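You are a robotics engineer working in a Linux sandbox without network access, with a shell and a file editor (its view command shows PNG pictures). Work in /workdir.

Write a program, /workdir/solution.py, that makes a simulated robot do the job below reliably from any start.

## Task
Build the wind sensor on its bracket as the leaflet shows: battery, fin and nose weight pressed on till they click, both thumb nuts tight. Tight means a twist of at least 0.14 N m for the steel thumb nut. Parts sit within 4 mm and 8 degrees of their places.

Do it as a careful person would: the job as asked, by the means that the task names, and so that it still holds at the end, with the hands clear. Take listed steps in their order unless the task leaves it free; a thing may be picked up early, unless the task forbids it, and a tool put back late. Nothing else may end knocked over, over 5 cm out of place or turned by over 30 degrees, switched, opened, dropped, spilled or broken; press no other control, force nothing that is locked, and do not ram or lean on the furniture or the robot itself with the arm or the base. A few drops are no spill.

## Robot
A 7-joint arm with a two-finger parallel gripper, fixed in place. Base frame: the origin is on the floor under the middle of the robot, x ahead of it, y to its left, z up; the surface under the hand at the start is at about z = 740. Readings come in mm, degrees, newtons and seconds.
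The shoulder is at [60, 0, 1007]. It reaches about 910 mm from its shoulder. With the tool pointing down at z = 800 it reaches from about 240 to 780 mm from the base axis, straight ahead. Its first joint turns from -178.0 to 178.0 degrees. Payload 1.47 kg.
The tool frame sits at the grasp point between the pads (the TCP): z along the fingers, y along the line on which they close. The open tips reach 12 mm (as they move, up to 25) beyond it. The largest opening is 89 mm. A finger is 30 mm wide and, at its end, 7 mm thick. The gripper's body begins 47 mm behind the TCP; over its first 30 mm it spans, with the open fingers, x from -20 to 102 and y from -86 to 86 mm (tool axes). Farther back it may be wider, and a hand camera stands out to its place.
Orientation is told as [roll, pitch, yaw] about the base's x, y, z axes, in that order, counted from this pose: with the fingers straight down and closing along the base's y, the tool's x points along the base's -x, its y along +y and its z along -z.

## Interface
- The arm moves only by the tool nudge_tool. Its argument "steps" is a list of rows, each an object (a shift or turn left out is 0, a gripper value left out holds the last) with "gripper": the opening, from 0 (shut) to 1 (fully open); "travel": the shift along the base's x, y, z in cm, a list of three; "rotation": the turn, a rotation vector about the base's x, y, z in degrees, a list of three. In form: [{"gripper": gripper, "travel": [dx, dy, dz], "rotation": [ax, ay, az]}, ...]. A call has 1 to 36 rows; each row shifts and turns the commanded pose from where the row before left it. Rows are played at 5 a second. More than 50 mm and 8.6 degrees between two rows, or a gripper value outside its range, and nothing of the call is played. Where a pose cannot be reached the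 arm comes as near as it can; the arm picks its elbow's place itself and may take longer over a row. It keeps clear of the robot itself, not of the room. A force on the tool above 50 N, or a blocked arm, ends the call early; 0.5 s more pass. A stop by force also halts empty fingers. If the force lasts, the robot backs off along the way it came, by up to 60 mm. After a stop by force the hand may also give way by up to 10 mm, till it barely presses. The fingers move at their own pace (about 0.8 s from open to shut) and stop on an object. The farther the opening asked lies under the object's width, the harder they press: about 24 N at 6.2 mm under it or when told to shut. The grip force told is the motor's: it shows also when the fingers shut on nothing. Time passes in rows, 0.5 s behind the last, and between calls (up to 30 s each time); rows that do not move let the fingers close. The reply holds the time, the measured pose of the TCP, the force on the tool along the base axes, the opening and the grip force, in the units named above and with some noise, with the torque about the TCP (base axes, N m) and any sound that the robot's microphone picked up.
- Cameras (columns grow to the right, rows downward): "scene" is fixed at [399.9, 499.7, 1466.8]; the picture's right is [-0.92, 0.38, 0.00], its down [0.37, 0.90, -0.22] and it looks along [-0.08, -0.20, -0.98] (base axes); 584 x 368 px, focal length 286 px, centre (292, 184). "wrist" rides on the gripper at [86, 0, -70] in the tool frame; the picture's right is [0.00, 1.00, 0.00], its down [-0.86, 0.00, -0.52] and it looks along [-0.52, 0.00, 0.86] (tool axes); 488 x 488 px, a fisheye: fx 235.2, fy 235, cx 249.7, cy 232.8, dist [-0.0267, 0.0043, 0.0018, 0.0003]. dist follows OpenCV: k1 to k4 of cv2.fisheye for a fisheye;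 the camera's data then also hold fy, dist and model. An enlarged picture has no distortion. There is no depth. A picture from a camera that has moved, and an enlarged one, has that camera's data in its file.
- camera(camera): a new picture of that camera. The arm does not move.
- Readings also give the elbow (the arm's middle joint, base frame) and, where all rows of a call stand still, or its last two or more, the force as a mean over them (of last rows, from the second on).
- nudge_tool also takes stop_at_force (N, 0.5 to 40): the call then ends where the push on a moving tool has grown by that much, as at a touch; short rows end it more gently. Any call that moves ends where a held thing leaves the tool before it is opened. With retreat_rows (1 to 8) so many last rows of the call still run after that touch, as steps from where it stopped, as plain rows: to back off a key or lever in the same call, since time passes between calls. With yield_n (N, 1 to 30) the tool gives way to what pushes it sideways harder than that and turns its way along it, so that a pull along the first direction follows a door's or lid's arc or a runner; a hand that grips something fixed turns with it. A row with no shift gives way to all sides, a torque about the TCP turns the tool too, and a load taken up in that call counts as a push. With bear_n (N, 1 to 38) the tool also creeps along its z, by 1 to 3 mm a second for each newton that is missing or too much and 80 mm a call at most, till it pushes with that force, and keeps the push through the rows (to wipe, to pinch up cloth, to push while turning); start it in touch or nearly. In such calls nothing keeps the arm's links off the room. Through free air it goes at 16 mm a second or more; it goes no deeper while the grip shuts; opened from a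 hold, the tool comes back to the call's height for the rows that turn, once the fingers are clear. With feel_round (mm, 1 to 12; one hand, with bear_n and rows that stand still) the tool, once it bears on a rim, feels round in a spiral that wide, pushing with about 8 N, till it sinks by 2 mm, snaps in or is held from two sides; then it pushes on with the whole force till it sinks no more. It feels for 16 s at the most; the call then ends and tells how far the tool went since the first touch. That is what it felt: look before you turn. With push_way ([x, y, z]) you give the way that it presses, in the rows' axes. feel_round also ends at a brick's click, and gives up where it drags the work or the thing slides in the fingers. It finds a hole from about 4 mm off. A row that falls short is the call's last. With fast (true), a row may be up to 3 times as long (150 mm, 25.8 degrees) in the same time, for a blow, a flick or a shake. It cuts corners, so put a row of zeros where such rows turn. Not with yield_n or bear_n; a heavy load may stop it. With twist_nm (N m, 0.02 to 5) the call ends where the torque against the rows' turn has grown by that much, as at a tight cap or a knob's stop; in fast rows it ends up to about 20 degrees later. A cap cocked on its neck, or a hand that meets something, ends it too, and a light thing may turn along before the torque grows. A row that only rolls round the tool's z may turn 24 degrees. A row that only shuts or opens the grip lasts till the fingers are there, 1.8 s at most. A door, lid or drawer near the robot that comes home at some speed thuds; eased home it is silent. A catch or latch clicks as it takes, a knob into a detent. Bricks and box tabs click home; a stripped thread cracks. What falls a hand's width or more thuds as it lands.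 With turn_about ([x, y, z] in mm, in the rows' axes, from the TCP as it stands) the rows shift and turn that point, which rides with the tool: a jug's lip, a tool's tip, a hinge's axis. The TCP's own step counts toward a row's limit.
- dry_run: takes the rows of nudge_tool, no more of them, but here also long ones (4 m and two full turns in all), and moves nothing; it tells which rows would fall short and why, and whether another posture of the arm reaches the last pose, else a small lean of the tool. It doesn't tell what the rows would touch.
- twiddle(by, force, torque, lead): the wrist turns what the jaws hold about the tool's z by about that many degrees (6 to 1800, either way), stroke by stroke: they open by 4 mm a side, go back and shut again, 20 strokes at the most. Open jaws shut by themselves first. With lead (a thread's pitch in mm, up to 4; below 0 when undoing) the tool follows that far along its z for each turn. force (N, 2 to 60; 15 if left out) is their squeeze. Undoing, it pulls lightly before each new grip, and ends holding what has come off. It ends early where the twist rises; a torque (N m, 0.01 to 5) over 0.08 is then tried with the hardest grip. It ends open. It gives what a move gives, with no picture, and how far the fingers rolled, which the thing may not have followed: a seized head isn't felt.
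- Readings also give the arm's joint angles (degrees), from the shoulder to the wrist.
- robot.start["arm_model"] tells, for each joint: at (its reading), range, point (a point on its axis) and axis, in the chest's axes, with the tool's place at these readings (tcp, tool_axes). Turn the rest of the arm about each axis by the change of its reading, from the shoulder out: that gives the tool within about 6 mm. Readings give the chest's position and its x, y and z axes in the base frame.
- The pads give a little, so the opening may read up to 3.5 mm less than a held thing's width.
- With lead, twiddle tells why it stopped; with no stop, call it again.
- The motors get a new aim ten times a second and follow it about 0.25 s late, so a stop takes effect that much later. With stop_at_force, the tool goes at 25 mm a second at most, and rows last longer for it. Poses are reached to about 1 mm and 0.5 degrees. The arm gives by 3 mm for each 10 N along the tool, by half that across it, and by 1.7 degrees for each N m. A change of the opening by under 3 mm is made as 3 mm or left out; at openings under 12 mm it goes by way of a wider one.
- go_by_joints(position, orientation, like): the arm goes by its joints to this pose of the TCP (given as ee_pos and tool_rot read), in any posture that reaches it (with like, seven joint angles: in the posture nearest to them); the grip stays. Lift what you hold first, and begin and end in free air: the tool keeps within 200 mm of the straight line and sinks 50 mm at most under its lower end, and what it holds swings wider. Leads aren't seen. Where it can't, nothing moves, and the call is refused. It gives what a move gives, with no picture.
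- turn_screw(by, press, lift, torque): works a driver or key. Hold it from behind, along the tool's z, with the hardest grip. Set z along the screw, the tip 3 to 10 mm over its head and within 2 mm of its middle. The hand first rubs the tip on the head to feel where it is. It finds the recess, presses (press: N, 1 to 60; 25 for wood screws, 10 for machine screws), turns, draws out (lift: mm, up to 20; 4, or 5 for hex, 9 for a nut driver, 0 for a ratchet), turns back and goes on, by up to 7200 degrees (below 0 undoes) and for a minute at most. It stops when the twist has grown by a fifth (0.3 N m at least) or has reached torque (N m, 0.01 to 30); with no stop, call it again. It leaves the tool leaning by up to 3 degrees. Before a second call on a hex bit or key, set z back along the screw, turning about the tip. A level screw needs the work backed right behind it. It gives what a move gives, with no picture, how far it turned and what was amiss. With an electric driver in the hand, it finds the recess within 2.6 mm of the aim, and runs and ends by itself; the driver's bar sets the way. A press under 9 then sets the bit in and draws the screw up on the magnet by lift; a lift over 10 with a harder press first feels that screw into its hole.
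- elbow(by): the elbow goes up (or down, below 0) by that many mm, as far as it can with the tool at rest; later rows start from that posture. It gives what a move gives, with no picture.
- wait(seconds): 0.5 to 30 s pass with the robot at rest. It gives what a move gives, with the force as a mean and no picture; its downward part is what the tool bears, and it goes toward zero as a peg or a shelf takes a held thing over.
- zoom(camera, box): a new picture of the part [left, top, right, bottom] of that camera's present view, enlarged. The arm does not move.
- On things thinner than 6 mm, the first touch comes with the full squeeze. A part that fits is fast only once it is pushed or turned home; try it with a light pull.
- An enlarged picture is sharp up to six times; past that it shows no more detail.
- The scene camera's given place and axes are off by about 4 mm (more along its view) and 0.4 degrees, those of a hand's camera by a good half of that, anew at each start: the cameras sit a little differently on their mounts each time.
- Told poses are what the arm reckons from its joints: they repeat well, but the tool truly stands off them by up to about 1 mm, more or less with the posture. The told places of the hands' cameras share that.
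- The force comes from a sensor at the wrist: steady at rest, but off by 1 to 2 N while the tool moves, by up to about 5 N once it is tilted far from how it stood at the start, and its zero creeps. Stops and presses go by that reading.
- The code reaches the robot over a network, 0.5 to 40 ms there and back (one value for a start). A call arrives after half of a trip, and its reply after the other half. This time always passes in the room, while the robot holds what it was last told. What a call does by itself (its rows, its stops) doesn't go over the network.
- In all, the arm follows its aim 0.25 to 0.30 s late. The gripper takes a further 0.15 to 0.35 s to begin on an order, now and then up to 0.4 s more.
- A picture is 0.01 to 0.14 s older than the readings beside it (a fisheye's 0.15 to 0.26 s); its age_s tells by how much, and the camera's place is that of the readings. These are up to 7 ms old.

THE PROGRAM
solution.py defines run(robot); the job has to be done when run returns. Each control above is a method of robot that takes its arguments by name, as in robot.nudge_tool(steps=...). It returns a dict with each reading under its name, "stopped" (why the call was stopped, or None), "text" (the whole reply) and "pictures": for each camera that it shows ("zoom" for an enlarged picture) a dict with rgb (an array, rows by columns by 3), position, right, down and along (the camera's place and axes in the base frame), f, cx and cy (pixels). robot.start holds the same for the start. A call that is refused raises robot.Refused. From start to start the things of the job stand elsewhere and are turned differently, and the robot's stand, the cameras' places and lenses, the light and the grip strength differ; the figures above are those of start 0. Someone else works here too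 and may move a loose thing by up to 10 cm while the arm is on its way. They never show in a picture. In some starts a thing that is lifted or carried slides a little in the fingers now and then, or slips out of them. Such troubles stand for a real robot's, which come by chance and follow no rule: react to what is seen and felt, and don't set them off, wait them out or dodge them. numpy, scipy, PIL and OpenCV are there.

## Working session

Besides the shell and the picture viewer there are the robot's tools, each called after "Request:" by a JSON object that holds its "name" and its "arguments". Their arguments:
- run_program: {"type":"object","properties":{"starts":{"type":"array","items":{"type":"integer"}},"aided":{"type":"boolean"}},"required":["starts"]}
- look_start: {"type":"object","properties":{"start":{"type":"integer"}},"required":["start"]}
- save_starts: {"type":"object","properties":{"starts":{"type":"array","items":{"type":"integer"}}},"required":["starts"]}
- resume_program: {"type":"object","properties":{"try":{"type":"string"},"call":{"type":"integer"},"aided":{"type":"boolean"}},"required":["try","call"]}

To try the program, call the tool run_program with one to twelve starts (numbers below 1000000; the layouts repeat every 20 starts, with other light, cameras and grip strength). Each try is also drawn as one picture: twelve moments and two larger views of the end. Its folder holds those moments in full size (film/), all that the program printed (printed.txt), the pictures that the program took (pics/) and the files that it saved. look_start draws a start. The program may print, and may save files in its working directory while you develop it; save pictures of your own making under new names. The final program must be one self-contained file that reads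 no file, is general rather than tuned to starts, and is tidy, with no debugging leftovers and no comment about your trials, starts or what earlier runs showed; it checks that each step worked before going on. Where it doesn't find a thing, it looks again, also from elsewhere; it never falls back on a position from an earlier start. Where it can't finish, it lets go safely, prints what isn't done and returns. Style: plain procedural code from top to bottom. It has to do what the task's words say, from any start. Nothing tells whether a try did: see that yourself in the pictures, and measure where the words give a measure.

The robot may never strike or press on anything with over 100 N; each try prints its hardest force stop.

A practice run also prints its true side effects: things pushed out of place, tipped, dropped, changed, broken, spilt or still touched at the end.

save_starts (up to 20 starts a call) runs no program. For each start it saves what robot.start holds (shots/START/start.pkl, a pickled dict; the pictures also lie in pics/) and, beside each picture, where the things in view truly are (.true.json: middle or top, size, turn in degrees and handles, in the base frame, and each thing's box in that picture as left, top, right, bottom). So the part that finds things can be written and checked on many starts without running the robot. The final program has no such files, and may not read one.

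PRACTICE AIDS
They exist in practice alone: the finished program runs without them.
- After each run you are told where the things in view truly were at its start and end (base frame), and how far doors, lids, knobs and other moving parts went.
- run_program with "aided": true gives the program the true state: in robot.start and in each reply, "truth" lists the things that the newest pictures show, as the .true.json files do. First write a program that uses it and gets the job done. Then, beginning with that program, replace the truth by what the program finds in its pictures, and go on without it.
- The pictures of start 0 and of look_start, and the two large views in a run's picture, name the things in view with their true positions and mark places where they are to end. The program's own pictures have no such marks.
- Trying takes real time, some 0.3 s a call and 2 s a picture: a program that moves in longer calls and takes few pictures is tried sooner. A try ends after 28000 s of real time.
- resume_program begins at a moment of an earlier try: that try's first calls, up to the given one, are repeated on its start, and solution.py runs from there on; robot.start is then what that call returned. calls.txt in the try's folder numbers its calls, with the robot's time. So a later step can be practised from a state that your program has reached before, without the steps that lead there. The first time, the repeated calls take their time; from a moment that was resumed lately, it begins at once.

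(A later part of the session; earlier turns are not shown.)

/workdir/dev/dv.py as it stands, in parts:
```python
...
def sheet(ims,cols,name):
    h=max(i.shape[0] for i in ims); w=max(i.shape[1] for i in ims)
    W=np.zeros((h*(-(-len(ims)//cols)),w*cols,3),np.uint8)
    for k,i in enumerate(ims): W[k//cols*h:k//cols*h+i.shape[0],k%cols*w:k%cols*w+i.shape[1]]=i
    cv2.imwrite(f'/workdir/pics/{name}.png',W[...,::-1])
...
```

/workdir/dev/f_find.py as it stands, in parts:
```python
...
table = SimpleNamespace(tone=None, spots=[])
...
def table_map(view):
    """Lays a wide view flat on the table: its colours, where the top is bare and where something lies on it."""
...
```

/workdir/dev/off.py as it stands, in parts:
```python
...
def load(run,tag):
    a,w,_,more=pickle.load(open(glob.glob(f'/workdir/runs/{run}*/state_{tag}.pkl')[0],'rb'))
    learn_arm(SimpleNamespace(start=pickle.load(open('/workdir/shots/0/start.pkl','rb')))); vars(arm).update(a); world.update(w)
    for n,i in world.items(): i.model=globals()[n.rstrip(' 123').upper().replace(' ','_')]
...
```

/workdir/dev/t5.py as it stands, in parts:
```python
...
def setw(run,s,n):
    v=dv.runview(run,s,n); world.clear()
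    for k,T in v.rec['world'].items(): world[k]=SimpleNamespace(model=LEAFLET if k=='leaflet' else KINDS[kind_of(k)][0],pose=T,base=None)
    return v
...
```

```bash
cd /workdir/dev; cat dbg.py chaos.py build.sh res.sh lg.sh raw.sh vw.py sw.py t5.py st.py off.py fake.py ed.py
```

```text
import pickle, time, os
VIEWS=[]; CALLS=[0]
def keep_view(view,reply,cam='zoom'):
    p=dict(reply["pictures"][cam]); p['rgb']=cv2.imencode('.png',np.asarray(p['rgb'],np.uint8))[1]; VIEWS.append(dict(pic=p,tool=arm.pose.copy(),opening=arm.opening,joints=arm.joints.copy(),mount=arm.mount.copy(),held=arm.held,in_hand=arm.in_hand,truth=reply.get('truth'),world={k:v.pose.copy() for k,v in world.items()}))
    view.n=len(VIEWS)-1
    pickle.dump(VIEWS[-1],open('view%03d.pkl'%view.n,'wb')); VIEWS[-1]=None
np.set_printoptions(suppress=True,precision=2,linewidth=170)
class Logged:
    def __init__(s,r): s.r=r; s.start=r.start; s.Refused=r.Refused; s.f=open('log.txt','w'); s.t0=time.time()
    def __getattr__(s,k):
        def call(**a):
            try: rep=getattr(s.r,k)(**a); CALLS[0]+=1
            except s.Refused as e: print('# REFUSED',k,e,{x:np.round(y,1).tolist() for x,y in a.items() if x!="steps"},file=s.f,flush=True); raise
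            short={x:((len(y),np.round(np.sum([r.get('travel',[0,0,0]) for r in y],0)*10,2).tolist(),np.round(np.sum([r.get('rotation',[0,0,0]) for r in y],0),2).tolist()) if x=='steps' else np.round(y,2).tolist() if not isinstance(y,str) else y) for x,y in a.items()}
            extra={x:y for x,y in rep.items() if x not in ('pictures','truth','text','time_s','ee_pos','tool_rot','wrist_force','moment','width','grasp_force','joint angles','elbow','chest position','chest axes') and y is not None and x[:6] not in('joints','stoppe') and 'times' not in x}; extra.update({'stopped':rep['stopped'][:70]} if rep.get('stopped') else {})
            words=[l for l in rep['text'].split('\n') if l.split(':')[0] not in rep and k!='zoom']
            print(CALLS[0],k,short,'t',rep.get('time_s'),'real %d'%(time.time()-s.t0),*([len(VIEWS)] if k=='zoom' else [rep.get(x) for x in ('ee_pos','tool_rot','wrist_force','moment','width','grasp_force','joint angles')]),extra,' | '.join(words),file=s.f,flush=True)
            return rep
        return call
def say(*a):
    print('#',*a,file=arm.robot.f,flush=True)
def checkpoint(tag):
    a={k:v for k,v in vars(arm).items() if k not in('robot','reply')}
    w={n:{k:v for k,v in vars(i).items() if k!='model'} for n,i in world.items()}
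    pickle.dump((a,w,CALLS[0],(table.spots,lost,table.tone),[{k:v for k,v in vars(x).items()} for x in STEPS]),open(f'state_{tag}.pkl','wb')); say('checkpoint',tag,CALLS[0])
def restore(robot,run,tag):
    import glob
    a,w,CALLS[0],top,steps=pickle.load(open(glob.glob(f'/workdir/runs/{run.rstrip("/")}{"" if run[-1]=="/" else "*"}/state_{tag}.pkl')[0],'rb'))
    vars(arm).update(a); world.clear(); table.spots[:]=top[0]; table.tone=top[2] if len(top)>2 else None; lost.update(top[1])
    for n,i in w.items(): world[n]=SimpleNamespace(model=LEAFLET if n=='leaflet' else KINDS[kind_of(n)][0],**i)
    for x,y in zip(STEPS,steps): vars(x).update({k:v for k,v in y.items() if k not in('kind','base','seat','entry','rests_at','focus')})
    if robot: arm.robot=Logged(robot); note(robot.start); arm.aim=a['aim']
def from_truth(t):
    c,y=np.array(t['centre']),t['yaw']; foot=[c[0],c[1],t['foot_top_z'][0]]; n=t['name']
    if n=='wind cup': return 'cup',CUP,upright(c,y)@turn(y=-10.5)@turn(x=-90)@shift(-33,-5.5,-7)
    if n=='vane arm': return 'vane',VANE,upright(foot,y)@shift(-36)
    if n=='tail fin': return 'fin',FIN,upright(foot,y)@shift(-6,0,12)
    k,m={'bearing':('bearing',BEARING),'rotor hub':('hub',HUB),'nose weight':('nose',NOSE),'sensor battery':('battery',BATTERY),'steel thumb nut':('nut',NUT),'cup stand':('cup stand',CUP_STAND),'fin stand':('fin stand',FIN_STAND),'leaflet':('leaflet',LEAFLET)}[n]
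    return k,m,upright(foot,y)
def seed0(robot):
    learn_arm(robot); arm.robot=Logged(robot); arm.mount=nudged(np.eye(4),[1.71,-0.52,1.24,0.07,-0.05,-0.31])
    world['bracket']=SimpleNamespace(model=BRACKET,pose=upright((530.5,347.7,740),-44.8)); world['leaflet']=SimpleNamespace(model=LEAFLET,pose=upright((709,602,740),-40))
    world['fin stand']=SimpleNamespace(model=FIN_STAND,pose=upright((772,163,740),-53))
    for t in robot.start['truth']:
        k,m,T=from_truth(t)
        if k in('cup','bearing','nut'): k+=' %d'%(1+sum(n[:-2]==k for n in world))
        world[k]=SimpleNamespace(model=m,pose=T)
def told(name):
    t=[t for t in arm.robot.camera(camera='scene')['truth'] if name in t['name']]
    for x in t: say('truth',x['name'],apply(inverse(world['bracket'].pose),x['centre']),'yaw',wrap(x['yaw']-yaw_of(world['bracket'].pose)),'tilt',x['tilt'],x['foot_top_z'])
_follow,_pick,_probe,_persist,_learn=follow,pick,probe,persist,learn_arm
CH=SimpleNamespace(due=None,count=0,rng=None,P=0.45,MAX=6,kinds=collections.Counter())
def learn_arm(robot):
    _learn(robot); CH.rng=np.random.default_rng(int(abs(robot.start['pictures']['wrist']['rgb'].astype(int).sum()))%100000)
def slip():
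    CH.count+=1; CH.kinds[kind_of(arm.held)]+=1; k=kind_of(arm.held); say('CHAOS',arm.held,CH.due,'height %.0f'%(arm.pose[2,3]-TABLE)); CH.due=None
    set_grip(arm.opening+14); set_grip(0)
    raise Trouble('chaos')
def pick(plan):
    _pick(plan); CH.due=None
    if CH.rng.random()<CH.P/(1+2*CH.kinds[kind_of(plan.name)]) and CH.count<CH.MAX: CH.due=CH.rng.choice(['now','way','way','way','over'])
    if CH.due=='now': slip()
def follow(kind,way,halvings=2):
    if arm.held and CH.due=='way' and kind=='joints' and len(way)>6:
        due,CH.due=CH.due,None; _follow(kind,way[:CH.rng.integers(3,len(way))]); CH.due=due; slip()
    _follow(kind,way,halvings)
def probe(todo,over):
    if CH.due: slip()
    return _probe(todo,over)
def persist(action,*a):
    try: return _persist(action,*a)
    except Trouble as e:
        say('GAVE UP',e); told('')
        raise
#!/bin/bash
cd /workdir/dev
for f in $(ls [a-m]_*.py) dbg.py "$@"; do grep -v '^from [a-m]_[a-z]* import \*' $f; echo; echo; done > ../solution.py
python3 -m py_compile ../solution.py
#!/bin/bash
# res.sh RUN START TAG [extra.py] : builds a solution that goes on from a checkpoint, and tells the call number
cd /workdir/dev; echo "RUN,TAG='$1_start$2/','$3'" > /tmp/which.py; ./build.sh /tmp/which.py x2.py $4; grep "^# checkpoint $3 " ../runs/$1_start$2/log.txt
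#!/bin/bash
# lg.sh RUN START [from-pattern] : compact notes of a run
grep '^#' /workdir/runs/$1_start$2/log.txt | sed 's/^# //; s/  */ /g; s/\[ /[/g; s/support //' | cut -c1-${W:-130}
#!/bin/bash
# raw.sh RUN START FROM TO : calls in short form
awk -v a=$3 -v b=$4 '$1 ~ /^[0-9]+$/ {n=$1} n>=a && n<=b' /workdir/runs/$1_start$2/log.txt | grep -vE '^[0-9]+ (wait|zoom)' | sed -E "s/nudge_tool //; s/real [0-9]+ //; s/'steps': //; s/'//g; s/  */ /g; s/\[ /[/g; s/support //; s/, /,/g; s/push_way: \[0,0,-1\]//; s/\{\}//; s/like: \[[^]]*\]//; s/ t [0-9.]+ / /" | cut -c1-${W:-230}
"vw.py RUN START n1,n2.. [names] : views with the world as it was after the next view"
from off import *
import os
from h_job import *
run,s,ns=sys.argv[1],int(sys.argv[2]),eval(sys.argv[3]); names=sys.argv[4].split(',') if len(sys.argv)>4 else []
ims=[]
for n in ns:
    v=dv.runview(run,s,n)
    try: w=pickle.load(open(f'/workdir/runs/{run}_start{s}/view{n+1:03d}.pkl','rb'))
    except: w=pickle.load(open(f'/workdir/runs/{run}_start{s}/view{n:03d}.pkl','rb'))
    me=pickle.load(open(f'/workdir/runs/{run}_start{s}/view{n:03d}.pkl','rb'))
    items=[(KINDS[kind_of(k)][0],me['tool']@w['in_hand'] if k==w['held']==me['held'] else T) for k,T in w['world'].items() if kind_of(k) in names or k in names]
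    im=overlay(v,items); ims.append(cv2.resize(im,None,fx=int(os.environ.get("S",480))/max(im.shape),fy=int(os.environ.get("S",480))/max(im.shape)))
sheet(ims,min(len(ims),int(os.environ.get("C",4))),'vw')
"sw.py RUN START n kinds: coarse search in a saved wide view"
from off import *
from h_job import *
def setworld(run,s,n):
    v=dv.runview(run,s,n); world.clear()
    for k,T in v.rec['world'].items(): world[k]=SimpleNamespace(model=LEAFLET if k=='leaflet' else KINDS[kind_of(k)][0],pose=T,base=None)
    return v
if __name__=='__main__':
  run,s=sys.argv[1],int(sys.argv[2]); ims=[]
  for n in eval(sys.argv[3]):
    v=setworld(run,s,n)
    if v.fisheye is None: continue
    chart=table_map(v)
    if chart is None: print(n,'no chart'); continue
    for kind in sys.argv[4].split(','):
        for k in (sys.argv[5].split(',') if len(sys.argv)>5 else []): world.pop(k,None)
        free=chart.top & chart.shown & ~covered(chart, world.values(), 4)
        r=coarse_poses(chart,kind,KINDS[kind][0].rests[0],free)
        print(n,kind,chart.eye,r and (round(r[0][0],2),r[0][1][:3,3],yaw_of(r[0][1])))
        im=np.stack([likeness(chart,KINDS[kind][1])*free,free*.3,chart.bare*.3],-1); ims.append((im[::-1]*255).astype(np.uint8))
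  sheet(ims[:8],4,'vw')
from off import *
import h_job,g_plan,f_find,e_hand,d_arm
from h_job import *
for m in (h_job,g_plan,f_find,e_hand,d_arm): m.say=print
def setw(run,s,n):
    v=dv.runview(run,s,n); world.clear()
    for k,T in v.rec['world'].items(): world[k]=SimpleNamespace(model=LEAFLET if k=='leaflet' else KINDS[kind_of(k)][0],pose=T,base=None)
    return v
learn_arm(SimpleNamespace(start=pickle.load(open('/workdir/shots/13/start.pkl','rb'))))
if __name__=='__main__':
  for n in (100,102,104):
    v=setw('034',13,n)
    print([ (t['tilt'],t['yaw'],t['centre'],t['foot_top_z']) for t in v.rec['truth'] if 'vane' in t['name']])
    T0=world['vane'].pose
    for p in range(0,8):
        g=T0@shift(z=14)@turn(y=p)@shift(z=-14)
        f=fit(VANE,g,[v],LOOSE,3,others_than('vane'))
        print(n,p,offset(T0,f.pose),'%.2f'%f.support,f.count)
"st.py: offline state from a checkpoint"
from off import *
import h_job,g_plan,f_find,e_hand,d_arm
from h_job import *
for m in (h_job,g_plan,f_find,e_hand,d_arm): m.say=print
G={**vars(h_job)}; exec(open('/workdir/dev/dbg.py').read(),G)
def state(run,s,tag):
    learn_arm(SimpleNamespace(start=pickle.load(open(f'/workdir/shots/{s%20}/start.pkl','rb'))))
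    G['restore'](None,f'{run}_start{s}/',tag) if 0 else None
    a,w,_,top,steps=pickle.load(open(f'/workdir/runs/{run}_start{s}/state_{tag}.pkl','rb'))
    vars(arm).update(a); world.clear(); table.spots[:]=top[0]; table.tone=top[2] if len(top)>2 else None; lost.clear(); lost.update(top[1])
    for n,i in w.items(): world[n]=SimpleNamespace(model=LEAFLET if n=='leaflet' else KINDS[kind_of(n)][0],**i)
    for x,y in zip(STEPS,steps): vars(x).update({k:v for k,v in y.items() if k not in('kind','base','seat','entry','rests_at','focus')})
"offline world from a checkpoint or from the truth"
import sys; sys.path.insert(0,'/workdir/dev')
from e_hand import *
import e_hand,d_arm,pickle,glob,time
np.set_printoptions(suppress=True,precision=2,linewidth=170)
def load(run,tag):
    a,w,_,more=pickle.load(open(glob.glob(f'/workdir/runs/{run}*/state_{tag}.pkl')[0],'rb'))
    learn_arm(SimpleNamespace(start=pickle.load(open('/workdir/shots/0/start.pkl','rb')))); vars(arm).update(a); world.update(w)
    for n,i in world.items(): i.model=globals()[n.rstrip(' 123').upper().replace(' ','_')]
import dv
from dv import sheet,overlay
def sweep(s):
    f=glob.glob(f'/workdir/runs/02[67]_start{s}/sweep.pkl')[0]; out=[]
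    for r in pickle.load(open(f,'rb')):
        arm.pose=r['tool']; arm.opening=r['opening']; arm.mount=np.eye(4); v=hand_view(r['pic']); v.truth=r['truth']; v.az=r['az']; out.append(v)
    return out
def truths(s):
    out=[]
    import lay
    for t in lay.truth(s)+[t for v in sweep(s) for t in v.truth]:
        if not any(o['name']==t['name'] and norm(np.array(o['centre'])-t['centre'])<5 for o in out): out.append(t)
    return out
def truth_world(s):
    "world of a layout from the truth"
    g={**globals()}; exec(open('/workdir/dev/dbg.py').read(),g); world.clear()
    learn_arm(SimpleNamespace(start=pickle.load(open(f'/workdir/shots/{s}/start.pkl','rb'))))
    B=pickle.load(open('/workdir/dev/br.pkl','rb'))[s]; y=round(yaw_of(B)/45)*45; y=-90 if y==90 else y
    p={4:(523.7,-180.7),18:None}.get(s,B[:2,3])
    if p is None: p=B[:2,3]+[0,0]
    world['bracket']=SimpleNamespace(model=BRACKET,pose=upright((*p,740),y))
    world['leaflet']=SimpleNamespace(model=LEAFLET,pose={10:upright((671.5,275.9,740),-45)@upright((114,253,0),6),7:upright((601,206,740),-45)@upright((79,315,0),5)}.get(s,pickle.load(open('/workdir/dev/leaf.pkl','rb'))[s]))
    for t in truths(s):
        k,m,T=g['from_truth'](t)
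        if k in('cup','bearing','nut'): k+=' %d'%(1+sum(n[:-2]==k for n in world))
        world[k]=SimpleNamespace(model=m,pose=T)
    world['fin stand']=SimpleNamespace(model=FIN_STAND,pose=world['fin'].pose@shift(z=-17))
"kinematic dry run of the whole job on true layouts"
from off import *
import h_job,g_plan,f_find,e_hand,d_arm,traceback
from h_job import *
LOG=[]
class Fake:
    class Refused(Exception): pass
    def __init__(s): s.T=arm.pose.copy(); s.J=arm.joints.copy(); s.w=88.8; s.t=0
    def rep(s,**k):
        a=Rotation.from_matrix((s.T@inverse(POINTING_DOWN))[:3,:3]).as_euler('xyz',degrees=True)
        return {'joint angles':s.J,'width':s.w,'ee_pos':s.T[:3,3].copy(),'tool_rot':a,'stopped':None,'wrist_force':np.zeros(3),'moment':0,**k}
    def nudge_tool(s,steps,**o):
        for r in steps:
            s.T=s.T.copy(); s.T[:3,3]+=np.array(r['travel'])*10; s.T[:3,:3]=turn(*r['rotation'])[:3,:3]@s.T[:3,:3]
            J=min(postures(s.T,.9999),key=lambda j:abs(j-s.J).max(),default=None)
            if J is None or abs(J-s.J).max()>50: LOG.append('!jump')
            if J is not None: s.J=J
            if 'gripper' in r: s.w=max(r['gripper']*88.8,arm.width or 0)
        return s.rep(heard='snap' if o.get('bear_n',0)>15 else None)
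    def go_by_joints(s,position,orientation,like):
        s.T=shift(*position); s.T[:3,:3]=Rotation.from_euler('xyz',orientation,degrees=True).as_matrix()@POINTING_DOWN[:3,:3]; s.J=np.array(like); return s.rep()
    def wait(s,seconds): return s.rep()
    def twiddle(s,**k): s.T=shift(z=-4)@s.T; return s.rep(stopped='torque')
def say(*a):
    if a[0] in('plan','aside','swing','TROUBLE'): LOG.append(' '.join(x if isinstance(x,str) else str(np.round(np.array(x,float)).astype(int)) if not isinstance(x,Exception) else str(x) for x in a).replace('plan ','').replace(' [0 0 0]',''))
for m in (h_job,g_plan,f_find,e_hand,d_arm):
    m.say=say; m.checkpoint=lambda *a:0; m.measure=lambda *a,**k:True; m.snap=lambda *a:SimpleNamespace(tool=arm.pose,pose=arm.pose@CAMERA,n=0); m.right_way_up=lambda m,T,v:T; m.search=lambda m,g,*a,**k:SimpleNamespace(pose=g[4],support=1); m.fit=lambda m,g,*a,**k:SimpleNamespace(pose=g,support=.9); m.print=lambda *a:0
for s in eval(sys.argv[1]):
    truth_world(s); table.spots.clear(); tried.clear(); LOG.clear(); t=time.time(); p,j=arm.pose,arm.joints
    for v in sweep(s):
        c=table_map(v)
        if c: r=ndimage.distance_transform_edt(c.bare)*2>30; table.spots.extend(c.grid[::10,::10][r[::10,::10]])
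    arm.pose,arm.joints,arm.opening=p,j,88.8
    for i in world.values(): i.base=None
    for x in STEPS: x.name=None; x.fast=False
    arm.held=arm.width=None; arm.robot=Fake()
    T=overlook(azimuth(world['bracket'].pose[:3,3])); arm.robot.T=T; arm.robot.J=postures(T)[0]; note(arm.robot.rep()); arm.aim=T
    try: build()
    except Trouble as e: LOG.append('FAILED')
    print(s,'%ds'%(time.time()-t),'|'.join(LOG),flush=True)
"helpers for edits"
def sub(f,old,new,n=1):
    s=open('/workdir/dev/'+f).read(); assert s.count(old)>=1,(f,old[:60]); assert n!=1 or s.count(old)==1,('many',f,old[:60])
    open('/workdir/dev/'+f,'w').write(s.replace(old,new))
def redef(f,name,new):
    "replace the function of this name"
    import re
    s=open('/workdir/dev/'+f).read(); m=re.search(r'^def %s\(.*?(?=^\S|\Z)'%name,s,re.S|re.M); assert m,name
    tail=m.group(0)[len(m.group(0).rstrip('\n')):]
    open('/workdir/dev/'+f,'w').write(s[:m.start()]+new.strip('\n')+tail+s[m.end():])
```

```bash
cd /workdir/dev; ./lg.sh 040 32 | head -30; ls ../runs/040_start32 | head -30; cat dv.py | head -60
```

```text
REFUSED go_by_joints it found no way there; nothing moved {'position': [137.7, -320.9, 1020.1], 'orientation': [-0.0, 20.0, 103.6]
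REFUSED go_by_joints it found no way there; nothing moved {'position': [137.7, -320.9, 1020.1], 'orientation': [-0.0, 20.0, 103.6]
REFUSED go_by_joints it found no way there; nothing moved {'position': [170.0, -333.9, 1024.2], 'orientation': [0.0, 19.0, 108.2],
REFUSED go_by_joints it found no way there; nothing moved {'position': [137.7, -320.9, 1020.1], 'orientation': [-0.0, 20.0, 103.6]
TROUBLE the bracket isn't to be seen
REFUSED go_by_joints it found no way there; nothing moved {'position': [129.5, -322.8, 1020.1], 'orientation': [-0.0, 20.0, 102.1]
REFUSED go_by_joints it found no way there; nothing moved {'position': [129.5, -322.8, 1020.1], 'orientation': [-0.0, 20.0, 102.1]
REFUSED go_by_joints it found no way there; nothing moved {'position': [151.8, -352.4, 1038.1], 'orientation': [-0.1, 20.5, 104.5]
REFUSED go_by_joints it found no way there; nothing moved {'position': [129.5, -322.8, 1020.1], 'orientation': [-0.0, 20.0, 102.1]
TROUBLE the bracket isn't to be seen
REFUSED go_by_joints it found no way there; nothing moved {'position': [181.6, -307.0, 1020.1], 'orientation': [-0.0, 20.0, 111.6]
REFUSED go_by_joints it found no way there; nothing moved {'position': [181.6, -307.0, 1020.1], 'orientation': [-0.0, 20.0, 111.6]
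REFUSED go_by_joints it found no way there; nothing moved {'position': [216.1, -315.1, 1024.2], 'orientation': [0.0, 19.0, 116.3],
REFUSED go_by_joints it found no way there; nothing moved {'position': [181.6, -307.0, 1020.1], 'orientation': [-0.0, 20.0, 111.6]
TROUBLE the bracket isn't to be seen
REFUSED go_by_joints it found no way there; nothing moved {'position': [71.0, -330.0, 1020.1], 'orientation': [-0.0, 20.0, 91.9], 
REFUSED go_by_joints it found no way there; nothing moved {'position': [71.0, -330.0, 1020.1], 'orientation': [-0.0, 20.0, 91.9], 
REFUSED go_by_joints it found no way there; nothing moved {'position': [101.5, -349.1, 1024.2], 'orientation': [0.0, 19.0, 96.8], 
REFUSED go_by_joints it found no way there; nothing moved {'position': [71.0, -330.0, 1020.1], 'orientation': [-0.0, 20.0, 91.9], 
TROUBLE the bracket isn't to be seen
REFUSED go_by_joints it found no way there; nothing moved {'position': [75.2, -329.8, 1020.1], 'orientation': [-0.0, 20.0, 92.6], 
REFUSED go_by_joints it found no way there; nothing moved {'position': [75.2, -329.8, 1020.1], 'orientation': [-0.0, 20.0, 92.6], 
REFUSED go_by_joints it found no way there; nothing moved {'position': [109.2, -348.0, 1024.1], 'orientation': [-0.0, 19.0, 98.0],
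TROUBLE the bracket isn't to be seen
TROUBLE the bracket isn't to be seen
REFUSED go_by_joints it found no way there; nothing moved {'position': [91.1, -328.7, 1020.1], 'orientation': [-0.0, 20.0, 95.4], 
REFUSED go_by_joints it found no way there; nothing moved {'position': [91.1, -328.7, 1020.1], 'orientation': [-0.0, 20.0, 95.4], 
REFUSED go_by_joints it found no way there; nothing moved {'position': [124.4, -345.6, 1024.1], 'orientation': [-0.0, 19.0, 100.5]
REFUSED go_by_joints it found no way there; nothing moved {'position': [91.1, -328.7, 1020.1], 'orientation': [-0.0, 20.0, 95.4], 
TROUBLE the bracket isn't to be seen
calls.txt
film
film.png
log.txt
pics
printed.txt
solution.py
view000.pkl
view001.pkl
view002.pkl
view003.pkl
view004.pkl
view005.pkl
view006.pkl
view007.pkl
view008.pkl
view009.pkl
view010.pkl
view011.pkl
view012.pkl
view013.pkl
view014.pkl
view015.pkl
view016.pkl
view017.pkl
view018.pkl
view019.pkl
view020.pkl
view021.pkl
view022.pkl
import sys; sys.path.insert(0,'/workdir/dev')
from d_arm import *
import tri,glob,pickle
np.set_printoptions(suppress=True,precision=2,linewidth=170)
def views(run,mount=np.eye(4)):
    out={}
    for f in sorted(glob.glob(f'/workdir/runs/{run}*/pics/*zoom.json')):
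        n=int(f.split('/')[-1][:3]); out[n]=make_view(tri.load(run,n)); out[n].n=n; out[n].pose=out[n].told@mount
    return out
def overlay(view,items,gamma=.7,up=1,others=()):
    im=(255*(view.rgb/255)**gamma).astype(np.uint8); im=cv2.resize(im,None,fx=up,fy=up,interpolation=cv2.INTER_CUBIC)
    for m,T in items:
        e=visible_edges(m,T,view,others)
        for u in project(view,apply(T,e[:,:3])): cv2.circle(im,tuple((((u+.5)*up-.5)*16).astype(int)),14,(0,255,0),-1,cv2.LINE_AA,4)
    cv2.putText(im,str(getattr(view,'n','')),(3,14),0,.5,(255,0,255))
    return im
def ortho(view,T,xr,yr,s,gamma=.6,grid=5):
    X,Y=np.meshgrid(np.arange(*xr,1/s),np.arange(yr[1],yr[0],-1/s))
    im=sample(view.rgb,project(view,apply(T,np.stack([X,Y,0*X],-1))))
    im=(255*(im/255)**gamma).astype(np.uint8); g=im.copy()
    for x in range(int(np.ceil(xr[0]/grid))*grid,int(xr[1])+1,grid):
        u=int(round((x-xr[0])*s)); cv2.line(g,(u,0),(u,9999),(0,255,0) if x==0 else (255,255,0))
        if x%(2*grid)==0: cv2.putText(im,str(x),(u+1,10),0,.35,(255,0,255)); cv2.putText(g,str(x),(u+1,10),0,.35,(255,0,255))
    for y in range(int(np.ceil(yr[0]/grid))*grid,int(yr[1])+1,grid):
        u=int(round((yr[1]-y)*s)); cv2.line(g,(0,u),(9999,u),(0,255,0) if y==0 else (255,255,0))
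        if y%(2*grid)==0: cv2.putText(im,str(y),(0,u-1),0,.35,(255,0,255)); cv2.putText(g,str(y),(0,u-1),0,.35,(255,0,255))
    return cv2.addWeighted(im,.7,g,.3,0)
def sheet(ims,cols,name):
    h=max(i.shape[0] for i in ims); w=max(i.shape[1] for i in ims)
    W=np.zeros((h*(-(-len(ims)//cols)),w*cols,3),np.uint8)
    for k,i in enumerate(ims): W[k//cols*h:k//cols*h+i.shape[0],k%cols*w:k%cols*w+i.shape[1]]=i
    cv2.imwrite(f'/workdir/pics/{name}.png',W[...,::-1])
def per_edge(model,T,vs,width=.8):
    "offset (dx,dy,dz,grow) per edge curve"
    for k,e in enumerate(model.edges+model.rounds):
        rnd=k>=len(model.edges)
        m1=thing(model.solids,[] if rnd else [e],[e] if rnd else [])
        ms=[m for m in (edge_matches(m1,T,v,width*1.5) for v in vs) if m]
        if not ms: print(k,'unseen'); continue
        c=e.centre if rnd else e[:,:3].mean(0); ext=np.ones(3)*e.radius if rnd else np.maximum(abs(e[:,:3]-c).max(0),1e-3)
        P=[m.points.copy() for m in ms]
        def errors(u):
            o=[]
            for m,p in zip(ms,P):
                m.points=p+u[:3]+(p-c)/ext*u[3:]*(ext>.1)*(e.round_in if rnd else 1); o.append(edge_errors(m,T))
            return np.vstack(o)
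        st=np.vstack([m.strength for m in ms]); v=np.zeros(6)
        for w in (width,.5,.3): v=settle(errors,st,np.ones(6),v,w)
        er=errors(v); sup=((abs(er)<.3)*(st>.1)).max(1).mean()
        print(k,'round' if rnd else 'edge','c',c,'half',ext,'shift',v[:3],'grow',v[3:],'n',len(st),'sup %.2f'%sup)
def bundle(model,T,groups,spread,free_xy=True,widths=(1.,.6,.4,.3),names=None):
    "joint per-group pose and per-edge shift/grow"
    items=model.edges+model.rounds; ne=len(items); G=len(groups)
    v=np.zeros(6*G+6*ne); sp=np.r_[np.tile(spread,G),np.zeros(6*ne)]
    info=[]
    for k,e in enumerate(items):
        rnd=k>=len(model.edges)
        c=e.centre if rnd else (e[:,:3].max(0)+e[:,:3].min(0))/2; ext=e.round_in*e.radius if rnd else abs(e[:,:3]-c).max(0)
        circ=rnd or (abs(ext[0]-ext[1])<.1*ext[0] and norm(e[:,:2]-c[:2]).std()<.05*ext[0])
        info.append((c,ext,circ,rnd))
```

```bash
cd /workdir/dev; cat > t14.py <<'E'
from t5 import *
run,s=sys.argv[1],int(sys.argv[2]); ims=[]
for n in eval(sys.argv[3]):
    v=setw(run,s,n); ims.append(v.rgb.astype(np.uint8))
    c=table_map(v); print(n, None if c is None else (table.tone,c.bare.sum()))
sheet(ims,3,'vw')
E
python3 t14.py 040 32 'range(6)'
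```

```text
0 None
1 None
2 None
3 None
4 None
5 None
```

View /workdir/pics/vw.png

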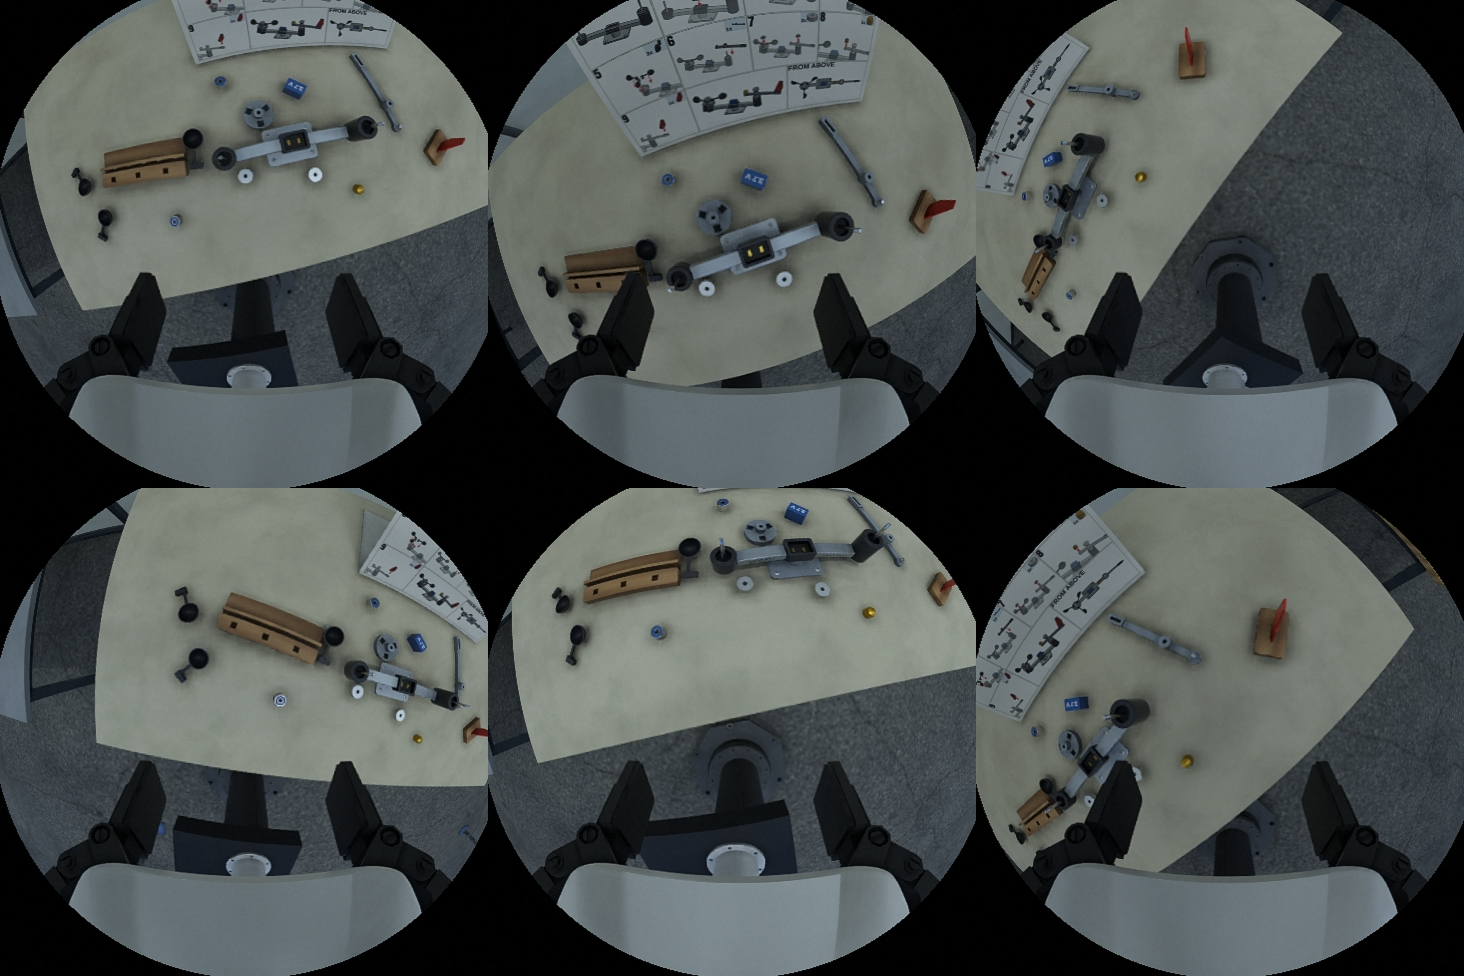

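Request:
{"name": "save_starts", "arguments": {"starts": [100,101,102,103,104,105,106,107,108,109,110,111,112,113,114,115,116,117,118,119]}}

```text
shots/100: start.pkl, pics/000_scene.true.json, pics/000_wrist.true.json
shots/101: start.pkl, pics/000_scene.true.json, pics/000_wrist.true.json
shots/102: start.pkl, pics/000_scene.true.json, pics/000_wrist.true.json
shots/103: start.pkl, pics/000_scene.true.json, pics/000_wrist.true.json
shots/104: start.pkl, pics/000_scene.true.json, pics/000_wrist.true.json
shots/105: start.pkl, pics/000_scene.true.json, pics/000_wrist.true.json
shots/106: start.pkl, pics/000_scene.true.json, pics/000_wrist.true.json
shots/107: start.pkl, pics/000_scene.true.json, pics/000_wrist.true.json
shots/108: start.pkl, pics/000_scene.true.json, pics/000_wrist.true.json
shots/109: start.pkl, pics/000_scene.true.json, pics/000_wrist.true.json
shots/110: start.pkl, pics/000_scene.true.json, pics/000_wrist.true.json
shots/111: start.pkl, pics/000_scene.true.json, pics/000_wrist.true.json
shots/112: start.pkl, pics/000_scene.true.json, pics/000_wrist.true.json
shots/113: start.pkl, pics/000_scene.true.json, pics/000_wrist.true.json
shots/114: start.pkl, pics/000_scene.true.json, pics/000_wrist.true.json
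shots/115: start.pkl, pics/000_scene.true.json, pics/000_wrist.true.json
shots/116: start.pkl, pics/000_scene.true.json, pics/000_wrist.true.json
shots/117: start.pkl, pics/000_scene.true.json, pics/000_wrist.true.json
shots/118: start.pkl, pics/000_scene.true.json, pics/000_wrist.true.json
shots/119: start.pkl, pics/000_scene.true.json, pics/000_wrist.true.json
```

Request:
{"name": "save_starts", "arguments": {"starts": [120,121,122,123,124,125,126,127,128,129,130,131,132,133,134,135,136,137,138,139]}}

```text
shots/120: start.pkl, pics/000_scene.true.json, pics/000_wrist.true.json
shots/121: start.pkl, pics/000_scene.true.json, pics/000_wrist.true.json
shots/122: start.pkl, pics/000_scene.true.json, pics/000_wrist.true.json
shots/123: start.pkl, pics/000_scene.true.json, pics/000_wrist.true.json
shots/124: start.pkl, pics/000_scene.true.json, pics/000_wrist.true.json
shots/125: start.pkl, pics/000_scene.true.json, pics/000_wrist.true.json
shots/126: start.pkl, pics/000_scene.true.json, pics/000_wrist.true.json
shots/127: start.pkl, pics/000_scene.true.json, pics/000_wrist.true.json
shots/128: start.pkl, pics/000_scene.true.json, pics/000_wrist.true.json
shots/129: start.pkl, pics/000_scene.true.json, pics/000_wrist.true.json
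shots/130: start.pkl, pics/000_scene.true.json, pics/000_wrist.true.json
shots/131: start.pkl, pics/000_scene.true.json, pics/000_wrist.true.json
shots/132: start.pkl, pics/000_scene.true.json, pics/000_wrist.true.json
shots/133: start.pkl, pics/000_scene.true.json, pics/000_wrist.true.json
shots/134: start.pkl, pics/000_scene.true.json, pics/000_wrist.true.json
shots/135: start.pkl, pics/000_scene.true.json, pics/000_wrist.true.json
shots/136: start.pkl, pics/000_scene.true.json, pics/000_wrist.true.json
shots/137: start.pkl, pics/000_scene.true.json, pics/000_wrist.true.json
shots/138: start.pkl, pics/000_scene.true.json, pics/000_wrist.true.json
shots/139: start.pkl, pics/000_scene.true.json, pics/000_wrist.true.json
```

Request:
{"name": "save_starts", "arguments": {"starts": [140,141,142,143,144,145,146,147,148,149,150,151,152,153,154,155,156,157,158,159]}}

```text
shots/140: start.pkl, pics/000_scene.true.json, pics/000_wrist.true.json
shots/141: start.pkl, pics/000_scene.true.json, pics/000_wrist.true.json
shots/142: start.pkl, pics/000_scene.true.json, pics/000_wrist.true.json
shots/143: start.pkl, pics/000_scene.true.json, pics/000_wrist.true.json
shots/144: start.pkl, pics/000_scene.true.json, pics/000_wrist.true.json
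shots/145: start.pkl, pics/000_scene.true.json, pics/000_wrist.true.json
shots/146: start.pkl, pics/000_scene.true.json, pics/000_wrist.true.json
shots/147: start.pkl, pics/000_scene.true.json, pics/000_wrist.true.json
shots/148: start.pkl, pics/000_scene.true.json, pics/000_wrist.true.json
shots/149: start.pkl, pics/000_scene.true.json, pics/000_wrist.true.json
shots/150: start.pkl, pics/000_scene.true.json, pics/000_wrist.true.json
shots/151: start.pkl, pics/000_scene.true.json, pics/000_wrist.true.json
shots/152: start.pkl, pics/000_scene.true.json, pics/000_wrist.true.json
shots/153: start.pkl, pics/000_scene.true.json, pics/000_wrist.true.json
shots/154: start.pkl, pics/000_scene.true.json, pics/000_wrist.true.json
shots/155: start.pkl, pics/000_scene.true.json, pics/000_wrist.true.json
shots/156: start.pkl, pics/000_scene.true.json, pics/000_wrist.true.json
shots/157: start.pkl, pics/000_scene.true.json, pics/000_wrist.true.json
shots/158: start.pkl, pics/000_scene.true.json, pics/000_wrist.true.json
shots/159: start.pkl, pics/000_scene.true.json, pics/000_wrist.true.json
```

```bash
cd /workdir/dev; python3 - <<'E'
from t5 import *
ims=[]
for s in range(100,160):
    st=pickle.load(open(f'/workdir/shots/{s}/start.pkl','rb'))
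    im=cv2.resize(np.asarray(st['pictures']['wrist']['rgb'],np.uint8),(160,160),interpolation=cv2.INTER_AREA); cv2.putText(im,str(s),(2,12),0,.4,(255,0,255)); ims.append(im)
sheet(ims,10,'vw')
E
```

```text
(no output)
```

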